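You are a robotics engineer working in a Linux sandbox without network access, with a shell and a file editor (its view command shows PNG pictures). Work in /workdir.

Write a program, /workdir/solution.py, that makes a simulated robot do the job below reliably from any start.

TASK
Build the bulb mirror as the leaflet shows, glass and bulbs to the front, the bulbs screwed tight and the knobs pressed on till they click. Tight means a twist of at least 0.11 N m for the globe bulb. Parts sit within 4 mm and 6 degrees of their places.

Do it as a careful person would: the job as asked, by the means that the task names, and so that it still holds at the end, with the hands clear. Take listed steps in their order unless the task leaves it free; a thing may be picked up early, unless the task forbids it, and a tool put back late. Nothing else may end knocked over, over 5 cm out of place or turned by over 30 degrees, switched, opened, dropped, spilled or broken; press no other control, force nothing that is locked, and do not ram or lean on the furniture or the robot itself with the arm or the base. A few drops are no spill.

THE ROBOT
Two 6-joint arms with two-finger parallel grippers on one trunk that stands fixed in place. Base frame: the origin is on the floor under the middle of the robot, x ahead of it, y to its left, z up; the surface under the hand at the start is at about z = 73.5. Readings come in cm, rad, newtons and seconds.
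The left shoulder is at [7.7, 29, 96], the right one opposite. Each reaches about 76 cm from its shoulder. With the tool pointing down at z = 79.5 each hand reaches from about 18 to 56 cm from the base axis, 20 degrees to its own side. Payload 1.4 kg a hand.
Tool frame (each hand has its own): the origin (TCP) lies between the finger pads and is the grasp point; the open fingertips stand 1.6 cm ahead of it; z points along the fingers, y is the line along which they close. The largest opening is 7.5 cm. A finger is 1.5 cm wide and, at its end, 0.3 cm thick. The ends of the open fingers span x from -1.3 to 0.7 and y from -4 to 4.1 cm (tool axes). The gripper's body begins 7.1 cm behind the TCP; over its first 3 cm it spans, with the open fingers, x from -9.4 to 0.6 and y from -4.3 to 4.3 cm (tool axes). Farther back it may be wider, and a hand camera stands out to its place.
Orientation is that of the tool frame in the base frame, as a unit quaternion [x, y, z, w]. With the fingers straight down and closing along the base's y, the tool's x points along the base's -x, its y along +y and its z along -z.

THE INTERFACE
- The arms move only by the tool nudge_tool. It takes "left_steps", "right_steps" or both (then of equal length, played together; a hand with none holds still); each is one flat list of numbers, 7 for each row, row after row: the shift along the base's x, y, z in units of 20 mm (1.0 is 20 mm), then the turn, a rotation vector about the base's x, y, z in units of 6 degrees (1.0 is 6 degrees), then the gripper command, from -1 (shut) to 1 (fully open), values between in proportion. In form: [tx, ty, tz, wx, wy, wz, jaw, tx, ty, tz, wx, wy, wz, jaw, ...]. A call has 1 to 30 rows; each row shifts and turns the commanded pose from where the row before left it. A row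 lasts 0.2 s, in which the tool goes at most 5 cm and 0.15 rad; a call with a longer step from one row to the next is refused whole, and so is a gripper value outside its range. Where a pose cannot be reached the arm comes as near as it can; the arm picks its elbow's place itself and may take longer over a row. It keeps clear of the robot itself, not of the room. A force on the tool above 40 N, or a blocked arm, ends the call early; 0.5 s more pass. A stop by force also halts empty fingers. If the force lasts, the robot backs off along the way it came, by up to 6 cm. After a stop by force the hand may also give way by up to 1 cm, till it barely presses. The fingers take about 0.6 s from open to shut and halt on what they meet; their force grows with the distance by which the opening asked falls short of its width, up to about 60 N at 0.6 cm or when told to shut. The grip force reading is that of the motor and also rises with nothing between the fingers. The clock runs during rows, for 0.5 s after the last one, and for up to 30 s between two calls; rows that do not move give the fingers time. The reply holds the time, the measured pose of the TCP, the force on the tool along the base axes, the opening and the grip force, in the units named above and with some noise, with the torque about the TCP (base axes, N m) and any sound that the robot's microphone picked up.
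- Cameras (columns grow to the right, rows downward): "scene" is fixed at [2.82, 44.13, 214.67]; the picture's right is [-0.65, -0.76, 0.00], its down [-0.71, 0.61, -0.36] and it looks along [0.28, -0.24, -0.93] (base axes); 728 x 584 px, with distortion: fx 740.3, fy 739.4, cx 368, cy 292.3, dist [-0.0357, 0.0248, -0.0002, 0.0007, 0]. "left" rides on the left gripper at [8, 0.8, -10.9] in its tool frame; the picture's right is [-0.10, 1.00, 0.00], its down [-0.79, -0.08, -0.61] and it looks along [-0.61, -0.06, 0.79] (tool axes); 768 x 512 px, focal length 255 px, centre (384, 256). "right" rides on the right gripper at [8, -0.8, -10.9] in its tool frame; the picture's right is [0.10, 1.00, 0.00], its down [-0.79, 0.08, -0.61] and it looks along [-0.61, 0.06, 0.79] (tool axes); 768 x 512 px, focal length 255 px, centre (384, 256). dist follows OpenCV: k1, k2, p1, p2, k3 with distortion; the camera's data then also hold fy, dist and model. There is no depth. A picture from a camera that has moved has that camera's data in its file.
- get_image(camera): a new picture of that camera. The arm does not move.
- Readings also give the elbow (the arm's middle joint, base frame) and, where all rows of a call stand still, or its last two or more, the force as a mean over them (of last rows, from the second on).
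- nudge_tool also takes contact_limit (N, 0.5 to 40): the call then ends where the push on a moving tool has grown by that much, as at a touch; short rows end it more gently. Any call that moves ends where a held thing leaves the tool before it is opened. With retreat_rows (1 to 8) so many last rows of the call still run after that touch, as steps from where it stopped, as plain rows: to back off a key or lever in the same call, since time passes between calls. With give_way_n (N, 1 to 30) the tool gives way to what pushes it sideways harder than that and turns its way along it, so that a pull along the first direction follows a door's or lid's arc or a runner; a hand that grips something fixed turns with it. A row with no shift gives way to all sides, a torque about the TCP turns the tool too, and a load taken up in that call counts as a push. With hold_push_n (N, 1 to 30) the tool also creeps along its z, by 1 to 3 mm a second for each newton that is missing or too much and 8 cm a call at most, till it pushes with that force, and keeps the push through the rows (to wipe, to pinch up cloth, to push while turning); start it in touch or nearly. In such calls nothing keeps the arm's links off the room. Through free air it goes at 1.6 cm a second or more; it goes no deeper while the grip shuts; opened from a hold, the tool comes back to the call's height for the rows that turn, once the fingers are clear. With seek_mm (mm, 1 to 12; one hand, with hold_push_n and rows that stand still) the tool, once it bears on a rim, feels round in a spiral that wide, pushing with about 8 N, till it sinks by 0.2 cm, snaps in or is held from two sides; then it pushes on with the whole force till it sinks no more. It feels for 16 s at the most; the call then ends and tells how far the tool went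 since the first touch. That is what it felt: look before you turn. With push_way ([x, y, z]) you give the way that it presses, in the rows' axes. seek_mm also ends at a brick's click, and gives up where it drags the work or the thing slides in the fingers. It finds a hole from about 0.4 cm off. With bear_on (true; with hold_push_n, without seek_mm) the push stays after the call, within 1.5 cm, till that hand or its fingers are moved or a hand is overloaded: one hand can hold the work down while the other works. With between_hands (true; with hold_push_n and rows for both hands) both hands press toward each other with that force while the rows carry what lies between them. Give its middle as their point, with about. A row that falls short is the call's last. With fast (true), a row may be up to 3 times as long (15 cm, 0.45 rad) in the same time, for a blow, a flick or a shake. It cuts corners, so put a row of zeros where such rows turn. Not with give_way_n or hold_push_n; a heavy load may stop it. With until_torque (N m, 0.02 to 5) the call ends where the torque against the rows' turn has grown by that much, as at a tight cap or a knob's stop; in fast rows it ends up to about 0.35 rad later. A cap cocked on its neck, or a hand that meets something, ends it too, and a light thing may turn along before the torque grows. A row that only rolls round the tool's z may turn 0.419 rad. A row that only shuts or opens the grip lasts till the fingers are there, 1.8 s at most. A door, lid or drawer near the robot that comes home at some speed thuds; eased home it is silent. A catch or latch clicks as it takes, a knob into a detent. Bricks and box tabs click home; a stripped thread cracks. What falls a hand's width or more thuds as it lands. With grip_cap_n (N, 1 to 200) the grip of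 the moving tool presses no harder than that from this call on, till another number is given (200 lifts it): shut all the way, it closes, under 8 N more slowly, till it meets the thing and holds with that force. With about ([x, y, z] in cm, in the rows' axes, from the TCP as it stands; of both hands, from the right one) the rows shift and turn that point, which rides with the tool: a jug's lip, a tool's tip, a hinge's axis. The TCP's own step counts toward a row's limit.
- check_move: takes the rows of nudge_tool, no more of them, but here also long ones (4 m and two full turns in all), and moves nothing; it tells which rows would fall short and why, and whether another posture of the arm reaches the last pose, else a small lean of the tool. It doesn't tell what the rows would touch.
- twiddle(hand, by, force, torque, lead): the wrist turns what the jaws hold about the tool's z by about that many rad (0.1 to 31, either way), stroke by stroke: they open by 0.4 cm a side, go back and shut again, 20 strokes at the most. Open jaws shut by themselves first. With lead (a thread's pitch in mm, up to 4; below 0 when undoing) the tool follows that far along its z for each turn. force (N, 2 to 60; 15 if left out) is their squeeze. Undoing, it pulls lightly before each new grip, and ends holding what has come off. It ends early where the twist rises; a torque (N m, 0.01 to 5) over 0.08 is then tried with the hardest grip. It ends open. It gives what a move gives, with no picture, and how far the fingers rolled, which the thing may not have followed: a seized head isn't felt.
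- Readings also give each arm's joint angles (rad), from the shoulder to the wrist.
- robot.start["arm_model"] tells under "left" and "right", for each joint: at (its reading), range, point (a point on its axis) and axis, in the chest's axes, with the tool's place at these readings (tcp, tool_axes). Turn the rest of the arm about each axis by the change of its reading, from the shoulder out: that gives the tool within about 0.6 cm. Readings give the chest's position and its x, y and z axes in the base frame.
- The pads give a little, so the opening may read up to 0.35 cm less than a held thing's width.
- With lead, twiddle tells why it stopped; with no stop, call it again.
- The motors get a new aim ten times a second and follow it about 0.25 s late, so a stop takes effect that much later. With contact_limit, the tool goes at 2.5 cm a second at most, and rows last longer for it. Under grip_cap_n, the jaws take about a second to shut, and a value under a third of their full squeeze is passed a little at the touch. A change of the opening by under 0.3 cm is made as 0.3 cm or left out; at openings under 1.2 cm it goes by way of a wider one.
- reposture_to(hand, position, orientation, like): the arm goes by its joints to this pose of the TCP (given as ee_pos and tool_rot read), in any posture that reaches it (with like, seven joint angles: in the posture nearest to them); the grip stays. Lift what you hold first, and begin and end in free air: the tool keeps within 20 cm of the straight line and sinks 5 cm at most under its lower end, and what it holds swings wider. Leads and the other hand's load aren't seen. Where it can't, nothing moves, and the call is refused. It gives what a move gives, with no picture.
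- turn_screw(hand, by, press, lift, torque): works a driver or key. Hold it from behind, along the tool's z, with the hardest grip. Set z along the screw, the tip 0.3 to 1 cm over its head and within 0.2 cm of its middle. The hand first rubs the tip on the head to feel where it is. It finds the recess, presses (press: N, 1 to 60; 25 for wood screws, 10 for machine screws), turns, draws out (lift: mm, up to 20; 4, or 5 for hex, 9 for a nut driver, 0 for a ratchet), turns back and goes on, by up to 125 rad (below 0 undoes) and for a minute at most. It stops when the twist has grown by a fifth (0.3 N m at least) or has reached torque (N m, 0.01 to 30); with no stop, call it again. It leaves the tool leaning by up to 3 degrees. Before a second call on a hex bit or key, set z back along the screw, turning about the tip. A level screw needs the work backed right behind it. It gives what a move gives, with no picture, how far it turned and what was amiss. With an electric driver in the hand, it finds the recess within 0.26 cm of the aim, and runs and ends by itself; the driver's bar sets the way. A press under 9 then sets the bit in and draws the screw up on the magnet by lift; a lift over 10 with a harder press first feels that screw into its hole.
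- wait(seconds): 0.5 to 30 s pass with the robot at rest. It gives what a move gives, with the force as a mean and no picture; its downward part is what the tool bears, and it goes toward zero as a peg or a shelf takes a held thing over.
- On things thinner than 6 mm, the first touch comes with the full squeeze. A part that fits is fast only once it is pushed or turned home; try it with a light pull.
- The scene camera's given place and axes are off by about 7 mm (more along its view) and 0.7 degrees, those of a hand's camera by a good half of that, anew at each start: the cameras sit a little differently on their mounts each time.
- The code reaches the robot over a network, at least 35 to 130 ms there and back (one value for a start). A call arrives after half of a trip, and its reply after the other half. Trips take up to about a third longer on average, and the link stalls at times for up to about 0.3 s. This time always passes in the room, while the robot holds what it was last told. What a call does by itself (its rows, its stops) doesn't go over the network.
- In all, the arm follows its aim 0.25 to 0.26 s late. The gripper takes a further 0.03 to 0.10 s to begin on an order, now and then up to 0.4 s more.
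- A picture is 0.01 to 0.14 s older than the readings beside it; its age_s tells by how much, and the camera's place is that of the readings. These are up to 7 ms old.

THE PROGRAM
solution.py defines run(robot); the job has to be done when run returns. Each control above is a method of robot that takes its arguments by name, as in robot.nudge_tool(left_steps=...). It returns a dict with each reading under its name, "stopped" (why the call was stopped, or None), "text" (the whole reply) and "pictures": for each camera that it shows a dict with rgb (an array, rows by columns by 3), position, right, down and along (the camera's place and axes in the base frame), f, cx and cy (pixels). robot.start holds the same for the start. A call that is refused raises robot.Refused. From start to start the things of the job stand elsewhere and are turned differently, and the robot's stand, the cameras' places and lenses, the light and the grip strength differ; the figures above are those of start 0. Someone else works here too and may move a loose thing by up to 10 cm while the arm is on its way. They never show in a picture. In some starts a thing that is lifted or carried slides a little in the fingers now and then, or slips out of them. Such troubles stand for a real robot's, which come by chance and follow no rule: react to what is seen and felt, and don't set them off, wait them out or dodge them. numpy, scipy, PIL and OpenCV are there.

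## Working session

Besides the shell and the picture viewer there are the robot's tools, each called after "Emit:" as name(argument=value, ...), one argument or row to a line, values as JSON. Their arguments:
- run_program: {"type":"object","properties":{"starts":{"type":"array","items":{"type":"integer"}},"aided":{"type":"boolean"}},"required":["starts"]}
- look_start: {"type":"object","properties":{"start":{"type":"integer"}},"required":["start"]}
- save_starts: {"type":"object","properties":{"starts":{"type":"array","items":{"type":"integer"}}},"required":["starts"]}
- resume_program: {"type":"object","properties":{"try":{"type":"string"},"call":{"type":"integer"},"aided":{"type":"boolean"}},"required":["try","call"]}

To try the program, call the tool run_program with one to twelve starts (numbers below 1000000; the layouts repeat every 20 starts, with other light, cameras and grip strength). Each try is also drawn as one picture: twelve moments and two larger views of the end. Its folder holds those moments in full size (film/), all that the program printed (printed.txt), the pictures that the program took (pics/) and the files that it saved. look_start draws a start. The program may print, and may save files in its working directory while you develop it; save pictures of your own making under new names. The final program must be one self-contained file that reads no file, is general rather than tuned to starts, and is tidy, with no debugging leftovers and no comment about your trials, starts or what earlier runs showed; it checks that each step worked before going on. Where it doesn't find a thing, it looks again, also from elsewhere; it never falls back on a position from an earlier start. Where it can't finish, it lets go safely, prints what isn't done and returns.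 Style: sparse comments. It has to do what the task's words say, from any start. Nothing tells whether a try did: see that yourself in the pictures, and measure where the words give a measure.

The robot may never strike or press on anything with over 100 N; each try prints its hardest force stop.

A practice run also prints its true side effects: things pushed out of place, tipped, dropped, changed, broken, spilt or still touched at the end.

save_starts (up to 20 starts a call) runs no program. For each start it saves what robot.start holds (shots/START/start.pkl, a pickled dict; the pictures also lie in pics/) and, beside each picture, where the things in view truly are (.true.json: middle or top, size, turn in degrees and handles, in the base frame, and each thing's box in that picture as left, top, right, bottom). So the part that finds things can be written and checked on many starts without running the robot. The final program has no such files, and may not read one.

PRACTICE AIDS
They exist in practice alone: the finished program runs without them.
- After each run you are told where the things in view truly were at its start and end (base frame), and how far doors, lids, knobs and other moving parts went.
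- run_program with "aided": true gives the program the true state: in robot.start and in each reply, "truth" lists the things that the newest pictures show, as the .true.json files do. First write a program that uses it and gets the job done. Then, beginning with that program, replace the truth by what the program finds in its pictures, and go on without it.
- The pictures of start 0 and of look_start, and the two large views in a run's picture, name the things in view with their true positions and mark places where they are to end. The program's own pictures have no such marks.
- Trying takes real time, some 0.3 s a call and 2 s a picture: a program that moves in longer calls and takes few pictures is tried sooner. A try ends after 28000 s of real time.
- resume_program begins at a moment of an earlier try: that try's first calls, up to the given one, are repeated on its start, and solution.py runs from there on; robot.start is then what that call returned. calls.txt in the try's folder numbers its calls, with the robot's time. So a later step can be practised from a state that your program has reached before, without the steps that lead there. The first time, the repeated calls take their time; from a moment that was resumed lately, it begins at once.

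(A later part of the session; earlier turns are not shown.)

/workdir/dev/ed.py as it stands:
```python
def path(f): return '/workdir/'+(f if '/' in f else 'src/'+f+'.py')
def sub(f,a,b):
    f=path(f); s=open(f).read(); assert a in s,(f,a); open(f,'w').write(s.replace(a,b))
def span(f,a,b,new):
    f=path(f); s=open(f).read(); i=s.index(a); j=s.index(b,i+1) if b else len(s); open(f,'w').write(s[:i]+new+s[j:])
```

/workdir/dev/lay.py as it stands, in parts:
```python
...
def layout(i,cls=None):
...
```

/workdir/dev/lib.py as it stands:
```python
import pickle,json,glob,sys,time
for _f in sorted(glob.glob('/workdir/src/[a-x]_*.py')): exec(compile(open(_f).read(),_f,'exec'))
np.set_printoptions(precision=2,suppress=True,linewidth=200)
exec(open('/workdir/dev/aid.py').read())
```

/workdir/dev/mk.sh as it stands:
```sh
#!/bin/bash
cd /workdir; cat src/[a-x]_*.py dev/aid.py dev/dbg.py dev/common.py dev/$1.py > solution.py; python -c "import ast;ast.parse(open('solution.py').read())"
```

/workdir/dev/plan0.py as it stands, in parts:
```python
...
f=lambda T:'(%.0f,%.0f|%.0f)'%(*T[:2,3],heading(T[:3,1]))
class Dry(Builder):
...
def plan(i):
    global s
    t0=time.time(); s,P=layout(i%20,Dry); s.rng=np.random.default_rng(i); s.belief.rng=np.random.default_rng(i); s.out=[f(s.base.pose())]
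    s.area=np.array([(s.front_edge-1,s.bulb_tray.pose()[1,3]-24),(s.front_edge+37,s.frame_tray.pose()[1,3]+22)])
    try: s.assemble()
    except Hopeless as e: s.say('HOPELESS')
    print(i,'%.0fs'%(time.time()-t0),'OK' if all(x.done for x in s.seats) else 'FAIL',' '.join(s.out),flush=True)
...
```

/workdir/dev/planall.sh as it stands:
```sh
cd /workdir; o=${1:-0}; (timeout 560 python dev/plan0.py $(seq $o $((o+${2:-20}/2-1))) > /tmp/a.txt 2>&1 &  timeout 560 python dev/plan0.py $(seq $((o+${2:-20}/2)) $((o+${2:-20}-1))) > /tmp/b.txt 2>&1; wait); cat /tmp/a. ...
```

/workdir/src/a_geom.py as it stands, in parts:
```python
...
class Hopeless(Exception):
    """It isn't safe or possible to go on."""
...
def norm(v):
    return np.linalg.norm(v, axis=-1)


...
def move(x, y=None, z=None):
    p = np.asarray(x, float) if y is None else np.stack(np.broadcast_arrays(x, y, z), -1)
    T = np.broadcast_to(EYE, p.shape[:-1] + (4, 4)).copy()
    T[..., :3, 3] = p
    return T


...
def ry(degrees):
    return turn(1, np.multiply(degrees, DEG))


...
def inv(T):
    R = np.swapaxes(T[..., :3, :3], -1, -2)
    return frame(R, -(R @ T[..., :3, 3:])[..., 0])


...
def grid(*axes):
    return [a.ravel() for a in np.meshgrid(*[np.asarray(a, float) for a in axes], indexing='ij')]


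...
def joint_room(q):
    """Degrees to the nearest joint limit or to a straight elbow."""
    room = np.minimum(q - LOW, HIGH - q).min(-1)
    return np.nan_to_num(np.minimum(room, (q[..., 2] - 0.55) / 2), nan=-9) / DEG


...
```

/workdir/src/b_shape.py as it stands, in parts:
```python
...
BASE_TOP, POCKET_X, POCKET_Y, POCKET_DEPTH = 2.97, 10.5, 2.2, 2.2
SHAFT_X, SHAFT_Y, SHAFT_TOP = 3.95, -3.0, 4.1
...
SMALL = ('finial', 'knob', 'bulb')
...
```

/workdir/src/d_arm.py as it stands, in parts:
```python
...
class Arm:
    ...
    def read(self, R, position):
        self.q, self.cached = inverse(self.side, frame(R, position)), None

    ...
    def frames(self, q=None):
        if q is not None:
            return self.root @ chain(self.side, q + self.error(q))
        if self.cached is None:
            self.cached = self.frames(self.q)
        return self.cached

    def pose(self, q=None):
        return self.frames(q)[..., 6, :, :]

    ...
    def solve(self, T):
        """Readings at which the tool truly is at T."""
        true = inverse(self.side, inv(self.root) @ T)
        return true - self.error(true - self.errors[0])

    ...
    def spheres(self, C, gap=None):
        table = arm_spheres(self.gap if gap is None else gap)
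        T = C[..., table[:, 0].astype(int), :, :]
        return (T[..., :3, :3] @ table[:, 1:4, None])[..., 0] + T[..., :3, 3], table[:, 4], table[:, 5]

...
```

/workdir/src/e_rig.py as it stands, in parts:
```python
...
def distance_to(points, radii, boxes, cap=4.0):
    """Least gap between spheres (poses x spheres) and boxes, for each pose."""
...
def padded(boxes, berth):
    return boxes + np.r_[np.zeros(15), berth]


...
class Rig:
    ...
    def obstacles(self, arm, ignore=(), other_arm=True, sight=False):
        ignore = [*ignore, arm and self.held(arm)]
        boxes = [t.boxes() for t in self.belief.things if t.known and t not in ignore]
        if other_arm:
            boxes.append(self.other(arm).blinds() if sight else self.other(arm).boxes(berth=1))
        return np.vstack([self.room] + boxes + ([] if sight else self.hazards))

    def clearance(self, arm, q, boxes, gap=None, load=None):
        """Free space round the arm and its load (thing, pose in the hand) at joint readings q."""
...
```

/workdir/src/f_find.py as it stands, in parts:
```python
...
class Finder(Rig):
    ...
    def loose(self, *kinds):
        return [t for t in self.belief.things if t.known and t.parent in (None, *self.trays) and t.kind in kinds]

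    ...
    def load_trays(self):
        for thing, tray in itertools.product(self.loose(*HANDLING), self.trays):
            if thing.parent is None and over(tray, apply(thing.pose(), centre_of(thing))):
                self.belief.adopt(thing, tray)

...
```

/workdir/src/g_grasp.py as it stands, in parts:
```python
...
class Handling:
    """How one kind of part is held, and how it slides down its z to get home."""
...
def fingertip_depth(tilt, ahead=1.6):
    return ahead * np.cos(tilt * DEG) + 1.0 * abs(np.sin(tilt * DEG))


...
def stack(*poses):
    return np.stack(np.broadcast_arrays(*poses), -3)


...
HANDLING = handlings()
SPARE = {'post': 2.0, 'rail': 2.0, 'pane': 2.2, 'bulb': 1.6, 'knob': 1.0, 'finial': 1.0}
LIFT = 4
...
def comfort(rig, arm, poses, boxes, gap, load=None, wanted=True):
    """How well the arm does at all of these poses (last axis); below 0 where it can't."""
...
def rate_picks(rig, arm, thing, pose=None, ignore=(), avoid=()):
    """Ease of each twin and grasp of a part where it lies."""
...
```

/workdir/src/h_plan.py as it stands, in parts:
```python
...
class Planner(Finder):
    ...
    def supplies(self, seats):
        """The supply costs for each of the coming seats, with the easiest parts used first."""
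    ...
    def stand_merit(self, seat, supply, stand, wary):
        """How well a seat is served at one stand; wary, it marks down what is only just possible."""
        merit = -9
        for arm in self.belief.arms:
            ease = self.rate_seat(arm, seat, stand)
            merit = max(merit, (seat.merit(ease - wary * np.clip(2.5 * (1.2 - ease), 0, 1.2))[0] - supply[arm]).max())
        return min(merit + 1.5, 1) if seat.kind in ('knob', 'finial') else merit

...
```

```bash
cd /workdir; cat src/g_grasp.py; cat dev/lay.py
```

```text
# ---------------------------------------------------------------- grasps and seats

class Handling:
    """How one kind of part is held, and how it slides down its z to get home."""

    def __init__(self, kind, grasps, costs, widths, firm, twins, stroke, keys):
        body = hand_spheres(0)
        clear = room_for(grasps, body[body[:, 3] > 1.5], Thing(kind).boxes()) > 0.2
        self.grasps, self.costs, self.twins, self.stroke = grasps[clear], costs[clear], twins, stroke
        self.widths, self.firm = (np.broadcast_to(values, len(grasps))[clear] for values in (widths, firm))
        self.keys, self.width, self.pairs = np.array(keys, float), np.max(widths), None

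    def pairings(self):
        """Which grasps (rows) leave room for a second hand to come into which others (columns)."""
        if self.pairs is None:
            first, second = hand_spheres(self.width), hand_spheres(self.width + 2)
            count = len(self.grasps)
            centres, reach = placed(self.grasps, first).reshape(-1, 3), np.tile(first[:, 3], count)[:, None] + second[:, 3]
            self.pairs = np.zeros((count, count), bool)
            for j in np.flatnonzero(self.firm):
                gaps = [cdist(centres, spot) - reach for spot in placed(self.grasps[j] @ move(0, 0, [0, -3]), second)]
                self.pairs[:, j] = np.min(gaps, 0).reshape(count, -1).min(1) > 0
        return self.pairs


def fingertip_depth(tilt, ahead=1.6):
    return ahead * np.cos(tilt * DEG) + 1.0 * abs(np.sin(tilt * DEG))


def handlings():
    spins, table = rz(np.arange(0, 360, 15)), {}
    z, side, tilt, flip = grid((8.5, 10.6, 13), (0, -90, 90), np.arange(-40, 51, 10), (0, 180))
    z, side, tilt, flip = (v[(side == 0) | (z == 10.6)] for v in (z, side, tilt, flip))
    table['post'] = Handling('post', move(0, 0, z) @ rz(90 + side) @ move(-0.5, 0, 0) @ ry(90 + tilt) @ rz(flip),
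                             0.12 * abs(z - 10) + abs(tilt - 20) / 100, np.where(side, 3.0, 3.6), True, EYE[None],
                             POCKET_DEPTH, [(-1.8, 0, 0), (1.8, 0, 0)])
    x, tilt, flip = grid((0, -2, 2), np.arange(-40, 41, 10), (0, 180))
    table['rail'] = Handling('rail', move(x, -fingertip_depth(tilt) - 0.05, 0) @ rz(tilt) @ rx(-90) @ rz(flip),
                             0.15 * abs(x) + abs(tilt) / 60, 3.6, True, ry([0, 180]), STUD_TOP - POST_TOP,
                             [(-POCKET_X, 0, -1.8), (POCKET_X, 0, -1.8)])
    x, depth, tilt, flip = grid(np.arange(-7.5, 8, 2.5), (0.4, 2.0, 3.6), np.arange(-40, 41, 10), (0, 180))
    table['pane'] = Handling('pane', move(x, 0, PANE_HEIGHT - depth) @ ry(180 + tilt) @ rz(flip),
                             0.1 * abs(x) + abs(tilt) / 150 + depth / 20, 0.4, True, EYE[None], PANE_HEIGHT + 0.1,
                             [(-PANE_WIDTH / 2, 0, 0), (PANE_WIDTH / 2, 0, 0)])
    tilt = np.arange(-30, 31, 10)
    table['bulb'] = Handling('bulb', ry(180 + tilt), abs(tilt) / 25, 4.0, True, spins, THREAD, [(0, 0, -BULB_TIP)])
    high, tilt = grid((0, 1), np.arange(-50, 41, 10))
    tips = move(0, 0, 0.4 + fingertip_depth(tilt, 0.8)) @ ry(180 + tilt) @ move(0.2, 0, -0.8)
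    table['knob'] = Handling('knob', move(0, 0, 0.4 * high) @ tips, abs(tilt) / 60 + high, 2.4, high == 0, spins,
                             SHAFT_TOP - BASE_TOP, [(0, 0, 0)])
    table['finial'] = Handling('finial', move(0, 0, 0.85 * high) @ tips, abs(tilt) / 100 + high, 2.1, True, spins,
                               1.3, [(0, 0, 0)])
    return table


def hand_spheres(gap):
    rows = arm_spheres(gap)
    rows = rows[rows[:, 0] == 6]
    return np.c_[rows[:, 1:4], rows[:, 4] + rows[:, 5]]


def stack(*poses):
    return np.stack(np.broadcast_arrays(*poses), -3)


def longest_run(ok):
    """Along the first axis, the length of the longest cyclic run of True and the index where it ends."""
    runs, run = [], np.zeros(ok.shape[1:], int)
    for row in np.concatenate([ok, ok]):
        run = (run + 1) * row
        runs.append(np.minimum(run, len(ok)))
    return np.max(runs, 0), np.argmax(runs, 0) % len(ok)


THREAD, PITCH, TURNS = 1.3, 0.282, 2
HANDLING = handlings()
SPARE = {'post': 2.0, 'rail': 2.0, 'pane': 2.2, 'bulb': 1.6, 'knob': 1.0, 'finial': 1.0}
LIFT = 4


class Seat:
    """A place in the mirror, in the frame of its base; hosts are the seats of the parts that carry it."""

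    def __init__(self, kind, local, hosts=()):
        self.kind, self.local, self.hosts, self.how = kind, local, hosts, HANDLING[kind]
        self.thing, self.done, self.poses, self.free, self.tried = None, False, None, None, []

    def boxes(self):
        return Thing(self.kind).boxes(self.local)

    def approach(self, grasps):
        """Tool poses at, before and behind the seat, for each twin and grasp."""
        T = self.local @ self.how.twins[:, None] @ grasps
        heights = np.linspace(0, self.how.stroke + 1.8, 2 + int(self.how.stroke / 3))[1:]
        return stack(T, T @ move(0, 0, -3), *[move(self.local[:3, 2] * h) @ T for h in heights])

    def prepare(self, boxes):
        """Finds which twins and grasps keep the hand clear of the mirror."""
        self.poses = self.approach(self.how.grasps)
        self.free = (room_for(self.poses, hand_spheres(self.how.width + 0.8), boxes).min(-1) > 0.1) & self.how.firm

    def merit(self, ease):
        """Merit of each grasp and its best twin, from the ease of each twin (first axis) and grasp."""
        if self.kind != 'bulb':
            return ease.max(0) - self.how.costs, ease.argmax(0)
        length, end = longest_run(ease > 0)
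        return np.interp(length, (4, 5, 7, 10), (-9, 0.3, 1.45, 1.85)) - self.how.costs, end


def mirror_seats():
    """The leaflet's steps in their order."""
    foot = BASE_TOP - POCKET_DEPTH
    posts = [Seat('post', move(x, POCKET_Y, foot)) for x in (POCKET_X, -POCKET_X)]
    rail = Seat('rail', move(0, POCKET_Y, foot + POST_TOP + 1.8), posts)
    seats = posts + [Seat('pane', move(0, POCKET_Y + GROOVE_Y, BASE_TOP), posts), rail]
    seats += [Seat('finial', post.local @ move(0, 0, POST_TOP + 3.6), [post]) for post in posts]
    seats += [Seat('knob', move(x, SHAFT_Y, BASE_TOP)) for x in (-SHAFT_X, SHAFT_X)]
    sockets = [(post, T) for T in SOCKETS['post'] for post in posts[::-1]] + [(rail, T) for T in SOCKETS['rail']]
    seats += [Seat('bulb', host.local @ T @ move(0, 0, BULB_TIP - THREAD), [host]) for host, T in sockets]
    boxes = [Thing('base').boxes(), fixed_box((-50, -50, -9), (50, 50, 0))]
    for seat in seats:
        seat.prepare(np.vstack(boxes))
        boxes.append(seat.boxes())
    return seats


def wall_handles():
    """Tool poses on the walls of the base's empty pockets, and their costs."""
    x, way, tilt, flip = grid((-1, 1), (0, 1), (-20, -10, 0, 10, 20), (0, 180))
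    T = move(np.where(way, 13.4 * x, POCKET_X * x), np.where(way, POCKET_Y, 4.85), BASE_TOP + 0.45) @ rz(90 * way)
    return T @ ry(180 + tilt) @ rz(flip) @ move(0.45, 0, 0), abs(tilt) / 40


def rim_handles():
    x, tilt, flip = grid((0, -1.5, 1.5, -3, 3, -5, 5, -7.5, 7.5), (-20, 0, 20), (0, 180))
    T = move(x, -15.8, TRAY_FLOOR + 0.35 + fingertip_depth(tilt)) @ ry(180 + tilt) @ rz(flip) @ move(0.3, 0, 0)
    return T, abs(x) / 5 + abs(tilt) / 40


def fingertip_handles():
    """Tool poses whose shut fingertips touch a face that looks along -x, low down, and their costs."""
    pitch, lean, roll = grid((12, 25, 38, 50), (0, -20, 20), np.arange(0, 360, 45))
    pitch, lean, roll = (v[(pitch > 30) | (abs(wrap(roll)) > 50)] for v in (pitch, lean, roll))
    reach = abs(np.cos(roll * DEG) * np.cos(pitch * DEG)) + 0.35 * abs(np.sin(roll * DEG))
    T = move(-reach, 0, 1.1 + 0.6 * fingertip_depth(pitch) - 0.96 * np.cos(pitch * DEG)) @ rx(lean)
    return T @ tool((0, 0, 0), 0, pitch, roll) @ move(0.3, 0, -1.6), pitch / 100 + abs(lean) / 60


def pushes(friction_lever=11.0, stride=0.7):
    """Places on the base's sides, with x pointing inward, and the arcs along which a push there slides it."""
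    sides = [(x, -6 * k, 90 * k) for k in (1, -1) for x in np.linspace(-12.8, 12.8, 9)]
    sides += [(-14.5 * k, y, 90 - 90 * k) for k in (1, -1) for y in (-4, 0, 4)]
    x, y, yaw = np.repeat(sides, 3, 0).T
    force = rz(yaw + np.tile((0, -10, 10), len(sides)))[:, :3, 0]
    spin = (x * force[:, 1] - y * force[:, 0]) / friction_lever ** 2
    share = stride / norm(force + spin[:, None] * np.c_[-y, x, 0 * x])
    half = rz(spin * share / 2 / DEG)
    step = half @ move(force * share[:, None]) @ half
    return move(x, y, 0) @ rz(yaw), np.stack([np.linalg.matrix_power(step, k) for k in range(27)], 1)


PUSH_PLACES, PUSH_ARCS = pushes()
STANDOFF = move(-0.9, 0, 0)


def ease_of(room, free=0.6):
    return np.where((room > 3) & (free > 0.1), np.minimum(free, 0.6) + np.minimum(room, 12) / 10, -9)


def comfort(rig, arm, poses, boxes, gap, load=None, wanted=True):
    """How well the arm does at all of these poses (last axis); below 0 where it can't."""
    q = arm.solve(poses)
    room = np.where(wanted, joint_room(q).min(-1), -9)
    free = np.full(room.shape, -9.0)
    free[room > 3] = rig.clearance(arm, q[room > 3], boxes, gap, load).reshape(-1, q.shape[-2]).min(1)
    return ease_of(room, free)


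def rate_picks(rig, arm, thing, pose=None, ignore=(), avoid=()):
    """Ease of each twin and grasp of a part where it lies."""
    how, pose = HANDLING[thing.kind], thing.pose() if pose is None else pose
    T = pose @ how.twins[:, None] @ how.grasps
    poses = stack(T, T @ move(0, 0, -2), T @ move(0, 0, -4), move(Z * LIFT) @ T)
    boxes = [rig.obstacles(arm, [thing, *ignore], other_arm=False), *avoid] + [thing.boxes(pose)] * (thing.kind != 'pane')
    return comfort(rig, arm, poses, np.vstack(boxes), how.width + SPARE[thing.kind])


def vantages(rig, arm, points, boxes, blinds, near, count=4000):
    """Free joint readings from which the arm's camera sees the points, with the share seen and the eye."""
    rng, middle = rig.belief.rng, points.mean(0)
    q = rng.uniform(LOW, HIGH, (count, 6))
    T = rz(heading(middle - arm.shoulder[:3, 3]) + rng.normal(0, 15, count)) @ ry(rng.uniform(-10, 115, count)) \
        @ turn(2, q[:, 4] - np.pi / 2) @ turn(0, q[:, 5]) @ FLANGE @ arm.mount
    pixel = np.c_[rng.uniform(130, 640, count), rng.uniform(70, 260, count)]
    pixel[:, 1] = np.where(abs(pixel[:, 0] - CENTRE[0]) < 190, 35 + pixel[:, 1] / 2, pixel[:, 1])
    sight = unit(np.c_[(pixel - CENTRE) / FOCAL, np.ones(count)])
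    T[:, :3, 3] = middle - (T[:, :3, :3] @ sight[..., None])[..., 0] * rng.uniform(*near, (count, 1))
    q = arm.solve(T @ inv(arm.mount))
    keep = np.flatnonzero((joint_room(q) > 5) & (T[:, 2, 3] > TABLE + 6))[:900]
    thing = rig.held(arm)
    keep = keep[rig.clearance(arm, q[keep], boxes, load=thing and (thing, thing.local)) > 1.4][:250]
    mask, seen = hand_mask(arm.mount, arm.gap), []
    for camera in T[keep]:
        uv, depth = project(camera, points)
        seen.append(((depth > 0) & (sample(mask, uv) == 0)
                     & ~blocked(camera[:3, 3], points, blinds, np.full(len(blinds), -0.1))).mean())
    return q[keep], np.array(seen), T[keep, :3, 3]
class Fake:
    def __init__(s,i): s.start=pickle.load(open(f'/workdir/shots/{i}/start.pkl','rb'))
def room_of(x0): return np.array([TABLE_BOX,fixed_box((0,-100,0),(30,100,30),move(x0+20.5,0,TABLE)@ry(30)),fixed_box((x0+28,-100,105),(150,100,140))])
def layout(i,cls=None):
    rig=(cls or Planner)(Fake(i)); T={}
    for f in sorted(glob.glob(f'/workdir/shots/{i}/pics/*.true.json')):
        for t in json.load(open(f))['things']: T[(t['name'],tuple(t['centre']))]=t
    b=rig.belief; P={}
    for t in T.values():
        k,M=from_truth(t)
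        if k in SHAPES and 'tray' not in k: th=rig.base if k=='base' else b.add(k); b.put(th,None,M,np.zeros(6)); P.setdefault(k,[]).append(th)
    th=rig.bulb_tray; b.put(th,None,P['pane'][0].pose()@inv(PANE_SLOT),np.zeros(6)); P['bulb tray']=[th]
    for t in P['pane']+P['bulb']: b.put(t,th,inv(th.pose())@t.pose(),np.zeros(6))
    r=P['rail'][0].pose(); M=move(r[0,3],r[1,3],TABLE)@rz(heading(r[:3,0])-90)@move(7.6,-2.2,0)
    th=rig.frame_tray; b.put(th,None,M,np.zeros(6)); P['frame tray']=[th]
    x0=P['bulb tray'][0].pose()[0,3]; rig.room=room_of(x0); rig.front_edge=x0-17
    rig.middle=(P['bulb tray'][0].pose()[1,3]+M[1,3])/2
    return rig,P
```

```bash
cd /workdir; cat > dev/t2.py <<'EOF'
import sys; sys.argv=sys.argv[:1]
__name__='x'
exec(open('/workdir/dev/plan0.py').read())
class Stop(Exception): pass
orig=Dry.choose_stand
def cs(s,seats):
    if seats[0].kind=='knob':
        print('base',f(s.base.pose()),'front',s.front_edge,'middle',s.middle,'knobs',[t.pose()[:3,3].round(1) for t in s.loose('knob')])
        sup=s.supplies(seats)
        print([ {a.name[0]:round(c.min(),2) for a,c in x.items()} for x in sup])
        print('here',[round(s.stand_merit(seats[i],sup[i],s.base.pose(),0),2) for i in range(len(seats))])
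        ow,op=s.drag_way,s.plan_push
        def dw(g,ig):
            w=ow(g,ig); print(' way',f(g),None if w is None else len(w),end=''); return w
        def pp(g):
            w=op(g); print(' push',w); return w
        s.drag_way,s.plan_push=dw,pp
        try: orig(s,seats)
        except NoPlan as e: print(e)
        raise Hopeless('x')
    return orig(s,seats)
Dry.choose_stand=cs
plan(12); plan(13)
EOF
timeout 500 python dev/t2.py | cut -c1-600 | head -50
```

```text
base (43,1|-59) front 23.299999999999997 middle 7.697638216065382 knobs [array([ 26.5, -20.5,  73.9]), array([ 24.4, -26.5,  73.9])]
[{'l': np.float64(0.0), 'r': np.float64(0.0)}, {'l': np.float64(20.0), 'r': np.float64(20.0)}, {'l': np.float64(0.0), 'r': np.float64(0.0)}, {'l': np.float64(0.13), 'r': np.float64(0.0)}, {'l': np.float64(20.0), 'r': np.float64(0.0)}, {'l': np.float64(20.0), 'r': np.float64(0.0)}, {'l': np.float64(20.0), 'r': np.float64(0.0)}, {'l': np.float64(20.0), 'r': np.float64(0.0)}]
here [1, -7.5, np.float64(0.59), np.float64(-0.75), -9, -9, -9, -9]
there is no place for the mirror from which a knob can be fitted
12 14s FAIL (42,5|-116) STAND(43,2|-60)x6 dl22/22 poL poL trayr5/5 paR raL fiL fiL HOPELESS
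base (41,-7|-60) front 23.299999999999997 middle -0.7174755121058709 knobs [array([ 26. , -30.9,  73.9]), array([ 24.3, -38.3,  73.9])]
[{'l': np.float64(0.0), 'r': np.float64(0.0)}, {'l': np.float64(20.0), 'r': np.float64(20.0)}, {'l': np.float64(20.0), 'r': np.float64(0.0)}, {'l': np.float64(20.0), 'r': np.float64(0.0)}, {'l': np.float64(20.0), 'r': np.float64(0.0)}, {'l': np.float64(20.0), 'r': np.float64(0.0)}, {'l': np.float64(20.0), 'r': np.float64(0.0)}, {'l': np.float64(20.0), 'r': np.float64(0.0)}]
here [1, -7.5, -9, -9, -9, -9, -9, -9]
there is no place for the mirror from which a knob can be fitted
13 11s FAIL (42,-4|120) STAND(41,-7|-60)x6 dl49/66 dr18/18 poL poL trayr5/5 paR raL fiR fiR HOPELESS
```

```bash
cd /workdir; cat > dev/t2.py <<'EOF'
import sys; sys.argv=sys.argv[:1]
__name__='x'
exec(open('/workdir/dev/plan0.py').read())
for i in range(20):
    s,P=layout(i,Dry); s.load_trays(); out=[]
    for t in P['knob']+P['finial']:
        row=[]
        for dx in (0,-1.5,-3):
            e=max(rate_picks(s,a,t,move(dx,0,0)@t.pose(),[s.bulb_tray,s.frame_tray]+P['bulb']+P['pane']+P['post']+P['rail'] if dx else ()).max() for a in s.belief.arms); row.append('%.1f'%e)
        out.append('%s(%.0f,%.0f)%s'%(t.kind[0],*t.pose()[:2,3],'/'.join(row)))
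    print(i,' '.join(out))
EOF
timeout 500 python dev/t2.py | cut -c1-300; cat src/e_rig.py
```

```text
0 k(34,-10)1.8/1.8/1.8 k(34,-18)1.7/1.8/1.8 f(38,33)1.7/1.7/1.7 f(34,41)1.7/1.7/1.7
1 k(23,-15)1.7/1.7/1.7 k(22,-23)1.7/1.7/1.7 f(23,46)1.7/1.7/1.7 f(41,28)1.7/1.7/1.7
2 k(28,-20)1.7/1.8/1.8 k(28,-28)1.7/1.8/1.8 f(26,44)1.7/1.7/1.7 f(26,24)1.7/1.7/1.7
3 k(23,-28)1.7/1.8/1.8 k(24,-33)1.7/1.8/1.8 f(28,20)1.7/1.7/1.7 f(41,19)1.7/1.7/1.7
4 k(24,-21)1.7/1.7/1.7 k(25,-27)1.6/1.7/1.7 f(22,44)1.7/1.7/1.7 f(22,39)1.7/1.7/1.7
5 k(24,-30)1.7/1.8/1.8 k(24,-37)1.6/1.8/1.8 f(22,34)1.6/1.7/1.7 f(25,18)1.7/1.7/1.7
6 k(38,-32)1.7/1.8/1.8 k(38,-38)1.7/1.8/1.8 f(37,30)1.7/1.7/1.7 f(38,13)1.7/1.7/1.7
7 k(39,-14)1.8/1.8/1.8 k(38,-22)1.7/1.8/1.8 f(38,49)1.7/1.7/1.7 f(54,29)1.7/1.7/1.7
8 k(38,-26)1.7/1.8/1.8 k(38,-34)1.7/1.8/1.8 f(36,20)1.6/1.7/1.7 f(41,20)1.7/1.7/1.7
9 k(33,-15)1.7/1.8/1.8 k(33,-23)1.7/1.8/1.8 f(34,43)1.7/1.7/1.7 f(34,36)1.7/1.7/1.7
10 k(22,-26)1.5/1.8/1.7 k(23,-33)1.7/1.8/1.8 f(23,23)1.7/1.7/1.7 f(22,38)1.7/1.7/1.7
11 k(23,-19)1.7/1.7/1.7 k(23,-27)1.7/1.8/1.8 f(22,43)1.7/1.7/1.7 f(23,32)1.7/1.7/1.7
12 k(28,-20)1.7/1.8/1.8 k(26,-27)-9.0/1.7/1.7 f(29,43)1.7/1.7/1.7 f(28,39)1.7/1.7/1.7
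13 k(28,-30)1.7/1.8/1.8 k(27,-38)-9.0/1.8/1.8 f(26,22)1.7/1.7/1.7 f(30,14)1.7/1.7/1.7
14 k(24,-30)1.7/1.8/1.8 k(23,-38)1.7/1.7/1.7 f(24,33)1.7/1.7/1.7 f(23,29)1.7/1.7/1.7
15 k(32,-27)1.7/1.8/1.8 k(33,-34)1.7/1.8/1.8 f(32,39)1.7/1.7/1.7 f(32,31)1.7/1.7/1.7
16 k(22,-27)1.7/1.8/1.8 k(21,-34)1.5/1.7/1.6 f(22,38)1.7/1.7/1.7 f(22,23)1.6/1.7/1.7
17 k(23,-25)1.7/1.8/1.8 k(23,-34)1.7/1.8/1.8 f(24,19)1.7/1.7/1.7 f(31,19)1.7/1.7/1.7
18 k(38,-10)1.8/1.8/1.8 k(38,-18)1.7/1.8/1.8 f(38,52)1.7/1.7/1.7 f(43,33)1.7/1.7/1.7
19 k(22,-16)1.6/1.8/1.8 k(23,-23)1.7/1.8/1.7 f(23,47)1.7/1.7/1.7 f(22,32)1.7/1.7/1.7


# ---------------------------------------------------------------- moving

def fixed_box(low, high, T=EYE):
    low, high = np.array(low, float), np.array(high, float)
    return np.r_[T[:3, :3].ravel(), apply(T, (low + high) / 2), (high - low) / 2, 0]


TABLE_BOX = fixed_box((-20, -150, 0), (150, 150, TABLE))
TRUNK = np.array([fixed_box((-12, -44, 60), (16.3, 44, 87.6)), fixed_box((-12, -6, 60), (0, 6, 200))])


def distance_to(points, radii, boxes, cap=4.0):
    """Least gap between spheres (poses x spheres) and boxes, for each pose."""
    R, centre, half, rounding = boxes[:, :9].reshape(-1, 3, 3), boxes[:, 9:12], boxes[:, 12:15], boxes[:, 15]
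    extent = (abs(R) @ half[..., None])[..., 0] + rounding[:, None] + cap
    low, high = points.min(0) - radii[:, None], points.max(0) + radii[:, None]
    s, b = np.nonzero(((low[:, None] < centre + extent) & (high[:, None] > centre - extent)).all(2))
    outside = abs((points[:, s] - centre[b]).swapaxes(0, 1) @ R[b]) - half[b][:, None]
    gaps = norm(np.maximum(outside, 0)) + np.minimum(outside.max(2), 0) - (rounding[b] + radii[s])[:, None]
    return gaps.min(0, initial=cap)


def shifted(T, boxes):
    return np.c_[(T[:3, :3] @ boxes[:, :9].reshape(-1, 3, 3)).reshape(-1, 9), apply(T, boxes[:, 9:12]), boxes[:, 12:]]


def padded(boxes, berth):
    return boxes + np.r_[np.zeros(15), berth]


def placed(T, spheres):
    """Centres of spheres in each of the poses T."""
    return spheres[:, :3] @ T[..., :3, :3].swapaxes(-1, -2) + T[..., None, :3, 3]


def room_for(T, spheres, boxes):
    """Least gap between a rigid set of spheres and boxes, for each of the poses T."""
    flat = T.reshape(-1, 4, 4)
    parts = [distance_to(placed(flat[i:i + 100], spheres), spheres[:, 3], boxes) for i in range(0, len(flat), 100)]
    return np.concatenate([[], *parts]).reshape(T.shape[:-2])


def between(T0, T1, step=0.5):
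    """Poses on the straight way from T0 to T1, without T0."""
    d = difference(T1, T0)
    count = int(max(norm(d[:3]) / step, norm(d[3:]) / (4 * step * DEG))) + 1
    u = np.arange(1, count + 1)[:, None] / count
    return frame(Rotation.from_rotvec(d[3:] * u).as_matrix() @ T0[:3, :3], T0[:3, 3] + d[:3] * u)


def subdivide(a, b, step=2 * DEG):
    return np.linspace(a, b, int(abs(b - a).max() / step) + 2)


class Rig:
    """The robot's controls, on top of what is known of the arms and the things."""

    def __init__(self, robot):
        self.robot, self.belief, self.sounds, self.view = robot, Belief(), [], None
        self.left, self.right = Arm(self.belief, 'left'), Arm(self.belief, 'right')
        self.room, self.hazards = np.array([TABLE_BOX]), []
        self.fingers = self.belief.add('fingers', SHAPES['knob'])
        self.take(robot.start)
        for arm in self.belief.arms:
            arm.anchor()

    def other(self, arm):
        return self.left if arm is self.right else self.right

    def take(self, reply):
        self.reply = reply
        self.sounds += [line for line in reply.get('text', '').split('\n') if line.startswith('heard')]
        for arm in self.belief.arms:
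            joints = np.delete(reply[arm.name + '_joint angles'], 2)
            arm.read(forward(arm.side, joints)[:3, :3], reply[arm.name + '_ee_pos'])
            arm.gap, arm.force = reply[arm.name + '_finger_gap'], np.array(reply[arm.name + '_force'])
            arm.torque = np.array(reply[arm.name + '_torque'])

    def heard(self, *sounds):
        return any(sound in line for sound in sounds for line in self.sounds)

    def picture(self, arm):
        shot = self.robot.get_image(camera=arm.name)['pictures'][arm.name]
        R = Rotation.from_matrix(np.array([shot['right'], shot['down'], shot['along']]).T).as_matrix()
        T = frame(R, shot['position']) @ inv(nominal_mount(arm.side))
        arm.read(T[:3, :3], T[:3, 3])
        return View(arm, shot['rgb'])

    def look(self, arm, things=None):
        self.view = view = self.picture(arm)
        view.matches = self.belief.observe(view, things)
        return view

    def look_at_fingers(self, view):
        """Finds how the camera sits on its hand."""
        self.fingers.shape = finger_shape(view.arm.side, view.arm.gap)
        self.belief.put(self.fingers, view.arm, EYE, np.zeros(6))
        found = self.belief.observe(view, [self.fingers]).get(self.fingers)
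        self.fingers.known, self.fingers.parent = False, None
        view.mask = hand_mask(view.arm.mount, view.arm.gap)
        return bool(found and found.good)

    def held(self, arm):
        return next((t for t in self.belief.things if t.known and t.parent is arm), None)

    def obstacles(self, arm, ignore=(), other_arm=True, sight=False):
        ignore = [*ignore, arm and self.held(arm)]
        boxes = [t.boxes() for t in self.belief.things if t.known and t not in ignore]
        if other_arm:
            boxes.append(self.other(arm).blinds() if sight else self.other(arm).boxes(berth=1))
        return np.vstack([self.room] + boxes + ([] if sight else self.hazards))

    def clearance(self, arm, q, boxes, gap=None, load=None):
        """Free space round the arm and its load (thing, pose in the hand) at joint readings q."""
        q = np.reshape(q, (-1, 6))
        free = np.full(len(q), -9.0)
        valid = np.flatnonzero(joint_room(q) > 1.5)
        for part in np.array_split(valid, len(valid) // 60 + 1) if len(valid) else []:
            C = arm.frames(q[part])
            centres, radii, berth = arm.spheres(C, gap)
            radii = radii + berth
            if load:
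                probes = load[0].shape.probes
                centres = np.concatenate([centres, placed(C[:, 6] @ load[1], probes)], 1)
                radii = np.r_[radii, probes[:, 3]]
            column = fixed_box((0, -5.5, -5), (0, 5.5, 7), arm.shoulder) + np.r_[np.zeros(12), 5.5, 0, 0, 0]
            own = norm(centres[:, 12:, None] - centres[:, None, :9]) - radii[12:, None] - radii[:9] + 3
            free[part] = np.min([distance_to(centres[:, 1:], radii[1:], np.vstack([boxes, TRUNK])),
                                 distance_to(centres[:, 10:], radii[10:], column[None]),
                                 own[:, 2:].min((1, 2))], 0)
        return free

    def route(self, arm, goal, berth=1.5):
        """Corners of a free way through joint space, or None."""
        thing, boxes, start = self.held(arm), self.obstacles(arm), arm.q
        load = thing and (thing, thing.local)
        ends = self.clearance(arm, [start, goal], boxes, load=load)

        def passable(q):
            need = np.min([np.full(len(q), berth), ends[0] + 0.1 * abs(q - start).max(1) / DEG,
                           ends[1] + 0.1 * abs(q - goal).max(1) / DEG], 0)
            return self.clearance(arm, q, boxes, load=load) >= need - 0.15

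        def free(a, b):
            return passable(subdivide(a, b)).all()

        if ends[1] < -1:
            return None
        if free(start, goal):
            return [start, goal]
        way = self.detour(arm, start, goal, free) or self.search(start, goal, passable)
        if way is None:
            return None
        for _ in range(2):
            corners = np.vstack([way[:1]] + [np.linspace(a, b, 4)[1:] for a, b in zip(way, way[1:])])
            way, i = [corners[0]], 0
            while i < len(corners) - 1:
                i = next(j for j in range(len(corners) - 1, i, -1) if j == i + 1 or free(corners[i], corners[j]))
                way.append(corners[i])
            way.reverse()
        return way

    def detour(self, arm, start, goal, free):
        options = []
        for q in (start, goal):
            T = arm.pose(q)
            moved = [move(Z * up) @ T @ move(0, 0, -back) for up, back in ((5, 0), (0, 5), (10, 2), (16, 2), (4, 10))]
            options.append([q] + [v for v in arm.solve(np.array(moved)) if joint_room(v) > 2 and free(q, v)])
        for a, b in sorted(itertools.product(*options), key=lambda p: norm(p[0] - start) + norm(p[1] - goal))[1:]:
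            if free(a, b):
                return [start, a, b, goal]
        return None

    def search(self, start, goal, passable):
        """Grows two random trees until they meet."""
        trees, rng = [([start], [0]), ([goal], [0])], self.belief.rng

        def extend(tree, target):
            nodes, parents = tree
            near = int(norm((np.array(nodes) - target) * (2, 2, 2, 1, 1, 0.7)).argmin())
            steps = subdivide(nodes[near], target)
            reach = np.argmin(np.r_[passable(steps[1:]), False])
            for k in sorted({*range(8, reach, 8), reach} - {0}):
                nodes.append(steps[k])
                parents.append(near)
                near = len(nodes) - 1
            return near, reach == len(steps) - 1

        def branch(tree, k):
            return [tree[0][k]] + (branch(tree, tree[1][k]) if k else [])

        for attempt in range(500):
            one, two = trees[::1 - 2 * (attempt % 2)]
            middle = start + (goal - start) * rng.random()
            target = middle + rng.normal(size=6) * rng.uniform(0.1, 0.8) + rng.random() * np.r_[0, -0.5, np.zeros(4)]
            i, _ = extend(one, np.clip(target, LOW + 0.05, HIGH - 0.05))
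            j, met = extend(two, one[0][i])
            if met:
                way = branch(one, i)[::-1] + branch(two, j)[1:]
                return way[::-1] if attempt % 2 else way
        return None

    def send(self, arm, path, **options):
        """Plays one row for each joint position; gives False where the robot stopped short."""
        rows = []
        arm.age(abs(np.diff([arm.goal, *path], axis=0)).max(1).sum())
        for q in path:
            arm.way = np.clip(arm.way + (q - arm.goal) / (0.1 * DEG), -1, 1)
            aim = q + arm.play * arm.way
            step = difference(forward(arm.side, aim), forward(arm.side, arm.aim))
            parts = int(max(norm(step[:3]) / 4.9, norm(step[3:]) / 0.148)) + 1
            rows += [[*step[:3] / 2 / parts, *step[3:] / (6 * DEG) / parts, arm.jaw]] * parts
            arm.goal, arm.aim = q, aim
        for part in np.array_split(rows, (len(rows) + 29) // 30):
            self.take(self.robot.nudge_tool(**{arm.name + '_steps': part.ravel().tolist()}, **options))
            if self.reply['stopped'] or 'out of reach' in self.reply['text']:
                arm.brace()
                return False
        return True

    def follow(self, arm, way, speed=3.2, rest=1, **options):
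        """Runs along close joint positions with at most speed cm in a row, easing in and out."""
        way = np.vstack([arm.goal, way])
        T = forward(arm.side, way)
        turns = norm((T[1:, :3, :3] - T[:-1, :3, :3]).reshape(-1, 9)) / np.sqrt(2)
        cost = np.max([norm(np.diff(T[:, :3, 3], axis=0)), turns * 28, abs(np.diff(way, axis=0)).max(1) * 25], 0)
        length = np.r_[0, np.cumsum(cost + 1e-9)]
        for count in itertools.count(1):
            k = np.arange(1, count + 1)
            steps = np.minimum(1, np.minimum(k * 0.4, (count + 1 - k) * 0.3 + 0.05))
            if steps.sum() * speed >= length[-1]:
                break
        marks = np.r_[np.cumsum(steps) / steps.sum(), np.ones(rest)] * length[-1]
        return self.send(arm, np.stack([np.interp(marks, length, q) for q in way.T], 1), **options)

    def go(self, arm, goal, speed=3.2):
        """Moves through free space to joint readings or to a tool pose."""
        goal = arm.solve(goal) if goal.ndim == 2 else goal
        for berth in (1.5, 1.5, 0.8, 0.4):
            arm.anchor()
            way = self.route(arm, goal, berth)
            if way is None:
                continue
            path = np.vstack([subdivide(a, b)[1:] for a, b in zip(way, way[1:])])
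            if self.follow(arm, path, speed):
                return
            if self.reply['stopped']:
                self.follow(arm, path[norm(path - arm.q).argmin()::-1][:5], 1.0)
                raise Bumped(f'the {arm.name} arm has met something')
        raise Blocked(f'the {arm.name} arm found no way')

    def trace(self, arm, poses, speed=1.0, flex=0.0, **options):
        """Moves the tool through close poses, on from where it was last told to be."""
        way = arm.solve(np.concatenate([[arm.pose(arm.goal)], poses]))
        if not joint_room(way[1:]).min() > 0.3:
            raise Blocked(f'a move lies out of the {arm.name} arm\'s reach')
        return self.follow(arm, way[1:] + flex, speed, **options)

    def line(self, arm, T, speed=1.0, **options):
        return self.trace(arm, between(arm.pose(arm.goal), T), speed, **options)

    def step(self, arm, T, point=(0, 0, 0), slack=0.5, speed=0.7):
        """A short, exact move of a point of the hand; the sticky wrist isn't reversed for less than slack degrees."""
        arm.anchor()
        goal, aim = arm.solve(T), apply(T, point)
        if not joint_room(goal) > 0.3:
            raise Blocked(f'a move lies out of the {arm.name} arm\'s reach')
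        lazy = (abs(goal - arm.q) < slack * DEG) & ((goal - arm.q) * arm.way < 0) & (np.arange(6) > 2)
        goal = np.where(lazy, arm.q, goal)
        J = joint_twists(arm.side, arm.frames())[:, :3]
        goal[:3] += np.linalg.solve(J[:3] + np.cross(J[3:].T, aim).T, aim - apply(arm.pose(goal), point))
        return self.follow(arm, subdivide(arm.q, goal)[1:], speed)

    def relax(self, arm):
        """Takes back the push that has built up since the arm was braced."""
        arm.anchor()
        self.follow(arm, subdivide(arm.goal, arm.goal - 0.85 * arm.lead)[1:], 1.0)
        arm.brace()

    def grip(self, arm, gap, **options):
        arm.jaw = float(np.clip(gap / 3.75 - 1, -1, 1))
        self.send(arm, [arm.goal], **options)
        return arm.gap
```

```bash
cd /workdir; cat > dev/t2.py <<'EOF'
import sys; sys.argv=sys.argv[:1]
__name__='x'
exec(open('/workdir/dev/plan0.py').read())
for i in range(20):
    s,P=layout(i,Dry); s.load_trays(); arm=s.right
    t=sorted(P['knob'],key=lambda t:t.pose()[1,3])[0]
    how=HANDLING['knob']; pose=t.pose()
    near=sorted((norm(b.pose()[:2,3]-pose[:2,3]),) for b in P['bulb'])[0][0]
    T = pose @ how.twins[:, None] @ how.grasps
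    poses = stack(T, T @ move(0, 0, -2), T @ move(0, 0, -4), move(Z * LIFT) @ T)
    boxes=np.vstack([s.obstacles(arm,[t],other_arm=False),t.boxes()])
    q=arm.solve(poses); room=joint_room(q).min(-1)
    free=np.full(room.shape,-9.0); free[room>3]=s.clearance(arm,q[room>3],boxes,3.4).reshape(-1,4).min(1)
    k=np.unravel_index(free.argmax(),free.shape)
    print(i,'local',(inv(s.bulb_tray.pose())@pose)[:3,3].round(1),'bulb %.1f'%near,'best free %.2f'%free.max(),k,'n>0.1',(free>0.1).sum(),'n>0',(free>0).sum())
    if i in (12,13):
        qq=q[k]; C=arm.frames(qq); c,r,b=arm.spheres(C,3.4)
        d=[distance_to(c[:,1:],(r+b)[1:],boxes[j:j+1]).min() for j in range(len(boxes))]
        for j in np.argsort(d)[:3]: print('   ',j,round(d[j],2),boxes[j,9:].round(2))
EOF
timeout 500 python dev/t2.py | cut -c1-300; grep -n "def arm_spheres" -A32 src/d_arm.py; grep -n "NESTS\|TRAY_FLOOR" src/b_shape.py
```

```text
0 local [  4.2 -12.    0.4] bulb 7.3 best free 0.55 (np.int64(12), np.int64(17)) n>0.1 158 n>0 167
1 local [  3.9 -12.    0.4] bulb 7.3 best free 0.54 (np.int64(12), np.int64(17)) n>0.1 38 n>0 40
2 local [  4.  -12.    0.4] bulb 7.3 best free 0.54 (np.int64(12), np.int64(17)) n>0.1 110 n>0 117
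3 local [  1.9 -12.3   0.4] bulb 7.2 best free 0.54 (np.int64(0), np.int64(14)) n>0.1 56 n>0 59
4 local [  2.1 -10.5   0.4] bulb 5.5 best free 0.36 (np.int64(9), np.int64(13)) n>0.1 48 n>0 51
5 local [  3.  -12.    0.4] bulb 7.2 best free 0.43 (np.int64(13), np.int64(14)) n>0.1 62 n>0 62
6 local [  4.  -12.    0.4] bulb 7.3 best free 0.55 (np.int64(6), np.int64(14)) n>0.1 185 n>0 192
7 local [  4.  -12.    0.4] bulb 7.3 best free 0.55 (np.int64(6), np.int64(14)) n>0.1 191 n>0 196
8 local [  4.  -12.    0.4] bulb 7.3 best free 0.55 (np.int64(6), np.int64(14)) n>0.1 190 n>0 197
9 local [  4.1 -12.    0.4] bulb 7.3 best free 0.55 (np.int64(6), np.int64(14)) n>0.1 151 n>0 156
10 local [  3.9 -12.    0.4] bulb 7.3 best free 0.54 (np.int64(0), np.int64(17)) n>0.1 39 n>0 41
11 local [  4.2 -11.9   0.4] bulb 7.4 best free 0.54 (np.int64(12), np.int64(17)) n>0.1 39 n>0 42
12 local [  2.1 -14.    0.4] bulb 8.8 best free 0.06 (np.int64(10), np.int64(16)) n>0.1 0 n>0 2
    5 0.06 [ 24.6 -24.5  74.3  13.    0.3   0.8   0. ]
    43 0.36 [ 26.3  -26.6   74.8    0.55   0.55   0.3    0.6 ]
    32 0.51 [ 34.8  -24.5   78.48   0.     0.     0.     2.  ]
13 local [  3.4 -13.7   0.4] bulb 8.9 best free 0.06 (np.int64(22), np.int64(11)) n>0.1 0 n>0 3
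    5 0.06 [ 24.6 -34.5  74.3  13.    0.3   0.8   0. ]
    43 0.36 [ 26.6  -37.9   74.8    0.55   0.55   0.3    0.6 ]
    3 0.95 [ 40.3 -34.5  73.2  13.   16.    0.7   0. ]
14 local [  4.1 -12.    0.4] bulb 7.3 best free 0.54 (np.int64(0), np.int64(17)) n>0.1 53 n>0 56
15 local [  4.  -12.    0.4] bulb 7.3 best free 0.55 (np.int64(6), np.int64(14)) n>0.1 161 n>0 167
16 local [  2.6 -13.    0.4] bulb 8.0 best free 0.31 (np.int64(10), np.int64(18)) n>0.1 16 n>0 18
17 local [  4.  -12.    0.4] bulb 7.3 best free 0.54 (np.int64(0), np.int64(17)) n>0.1 45 n>0 51
18 local [  3.9 -12.    0.4] bulb 7.3 best free 0.55 (np.int64(6), np.int64(14)) n>0.1 191 n>0 195
19 local [  4.  -12.    0.4] bulb 7.3 best free 0.54 (np.int64(12), np.int64(17)) n>0.1 47 n>0 53
102:TRAY_FLOOR = 0.4
103:NESTS = [move(x, y, 4.98) for y in (-5.5, 2.0) for x in (7.4, 0, -7.4)]
180:    s.solid((-13, -16, -1), (13, 16, TRAY_FLOOR))
```

```bash
cd /workdir; cat > dev/t.py <<'EOF'
exec(open('/workdir/dev/ed.py').read())
span('g_grasp',"    high, tilt = grid((0, 1), np.arange(-50, 41, 10))","    return table",'''    high, aside, tilt = grid((0, 1), (0, -0.3, 0.3), np.arange(-50, 41, 10))
    high, aside, tilt = (v[(aside == 0) | (high == 1) & (abs(tilt) < 25)] for v in (high, aside, tilt))
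    tips = move(aside, 0, 0.4 + fingertip_depth(tilt, 0.8)) @ ry(180 + tilt) @ move(0.2, 0, -0.8)
    costs = high + abs(aside) + abs(tilt) / 80
    table['knob'] = Handling('knob', move(0, 0, 0.4 * high) @ tips, costs, 2.4, high == 0, spins,
                             SHAFT_TOP - BASE_TOP, [(0, 0, 0)])
    table['finial'] = Handling('finial', move(0, 0, 0.85 * high) @ tips, costs, 2.1, aside == 0, spins, 1.3, [(0, 0, 0)])
''')
EOF
python dev/t.py; timeout 500 python dev/t2.py | cut -c1-300 | grep "^1[236]"; sh dev/planall.sh 0 20
```

```text
12 local [  2.1 -14.    0.4] bulb 8.8 best free 0.34 (np.int64(10), np.int64(28)) n>0.1 1 n>0 3
13 local [  3.4 -13.7   0.4] bulb 8.9 best free 0.14 (np.int64(17), np.int64(28)) n>0.1 1 n>0 7
16 local [  2.6 -13.    0.4] bulb 8.0 best free 0.33 (np.int64(10), np.int64(29)) n>0.1 29 n>0 33
20
```

```bash
cd /workdir; cat > dev/t.py <<'EOF'
exec(open('/workdir/dev/ed.py').read())
sub('g_grasp','''    return comfort(rig, arm, poses, np.vstack(boxes), how.width + SPARE[thing.kind])
''','''    ease = comfort(rig, arm, poses, np.vstack(boxes), how.width + SPARE[thing.kind])
    for brush in (0.1, 0.25) * (thing.kind in SMALL):
        if ease.max() < 0:
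            ease = np.minimum(comfort(rig, arm, poses, padded(np.vstack(boxes), -brush), how.width + 0.9), 0.3)
    return ease
''')
sub('g_grasp','''    """Ease of each twin and grasp of a part where it lies."""''','''    """Ease of each twin and grasp of a part where it lies; in a tight corner the fingers may come very close."""''')
EOF
python dev/t.py; sh dev/mk.sh xf; timeout 300 python dev/plan0.py 12 13 16 4| cut -c1-400
```

```text
12 17s OK (42,5|-116) STAND(43,4|-50)x3 dl25/25 poL poL trayr5/5 paR STAND(49,8|10)x11 pr12(39,10|-35) pr26(48,7|12) raL fiL fiL knL relay knR buR150 buR135 buR105 buR120 buR150 buR150
13 20s OK (42,-4|120) STAND(37,-7|-50)x3 relay dl58/62 dr6/6 poL poL trayr5/5 paR STAND(49,-1|-10)x11 pr17(32,-2|-23) pr25(49,-3|-3) pr5(49,-0|-13) raL fiR fiL knL relay knR buR90 buR105 buR150 buR120 buR150 buR150
16 14s OK (35,2|-19) STAND(40,-2|-40)x3 dr9/9 poL poL paR STAND(48,2|0)x11 pr10(36,1|-28) pr21(47,0|-4) pr3(47,2|-2) raL fiR fiL knL relay knR buR120 buR105 buR150 buR120 buR150 buR150
4 11s OK (35,15|-94) STAND(41,4|-40)x3 dl21/21 poL poL paR STAND(49,4|0)x11 pl6(42,7|-32) pl19(48,5|-4) raL fiL fiL knL knL buR90 buR105 buR150 buR135 buR150 buR150
```

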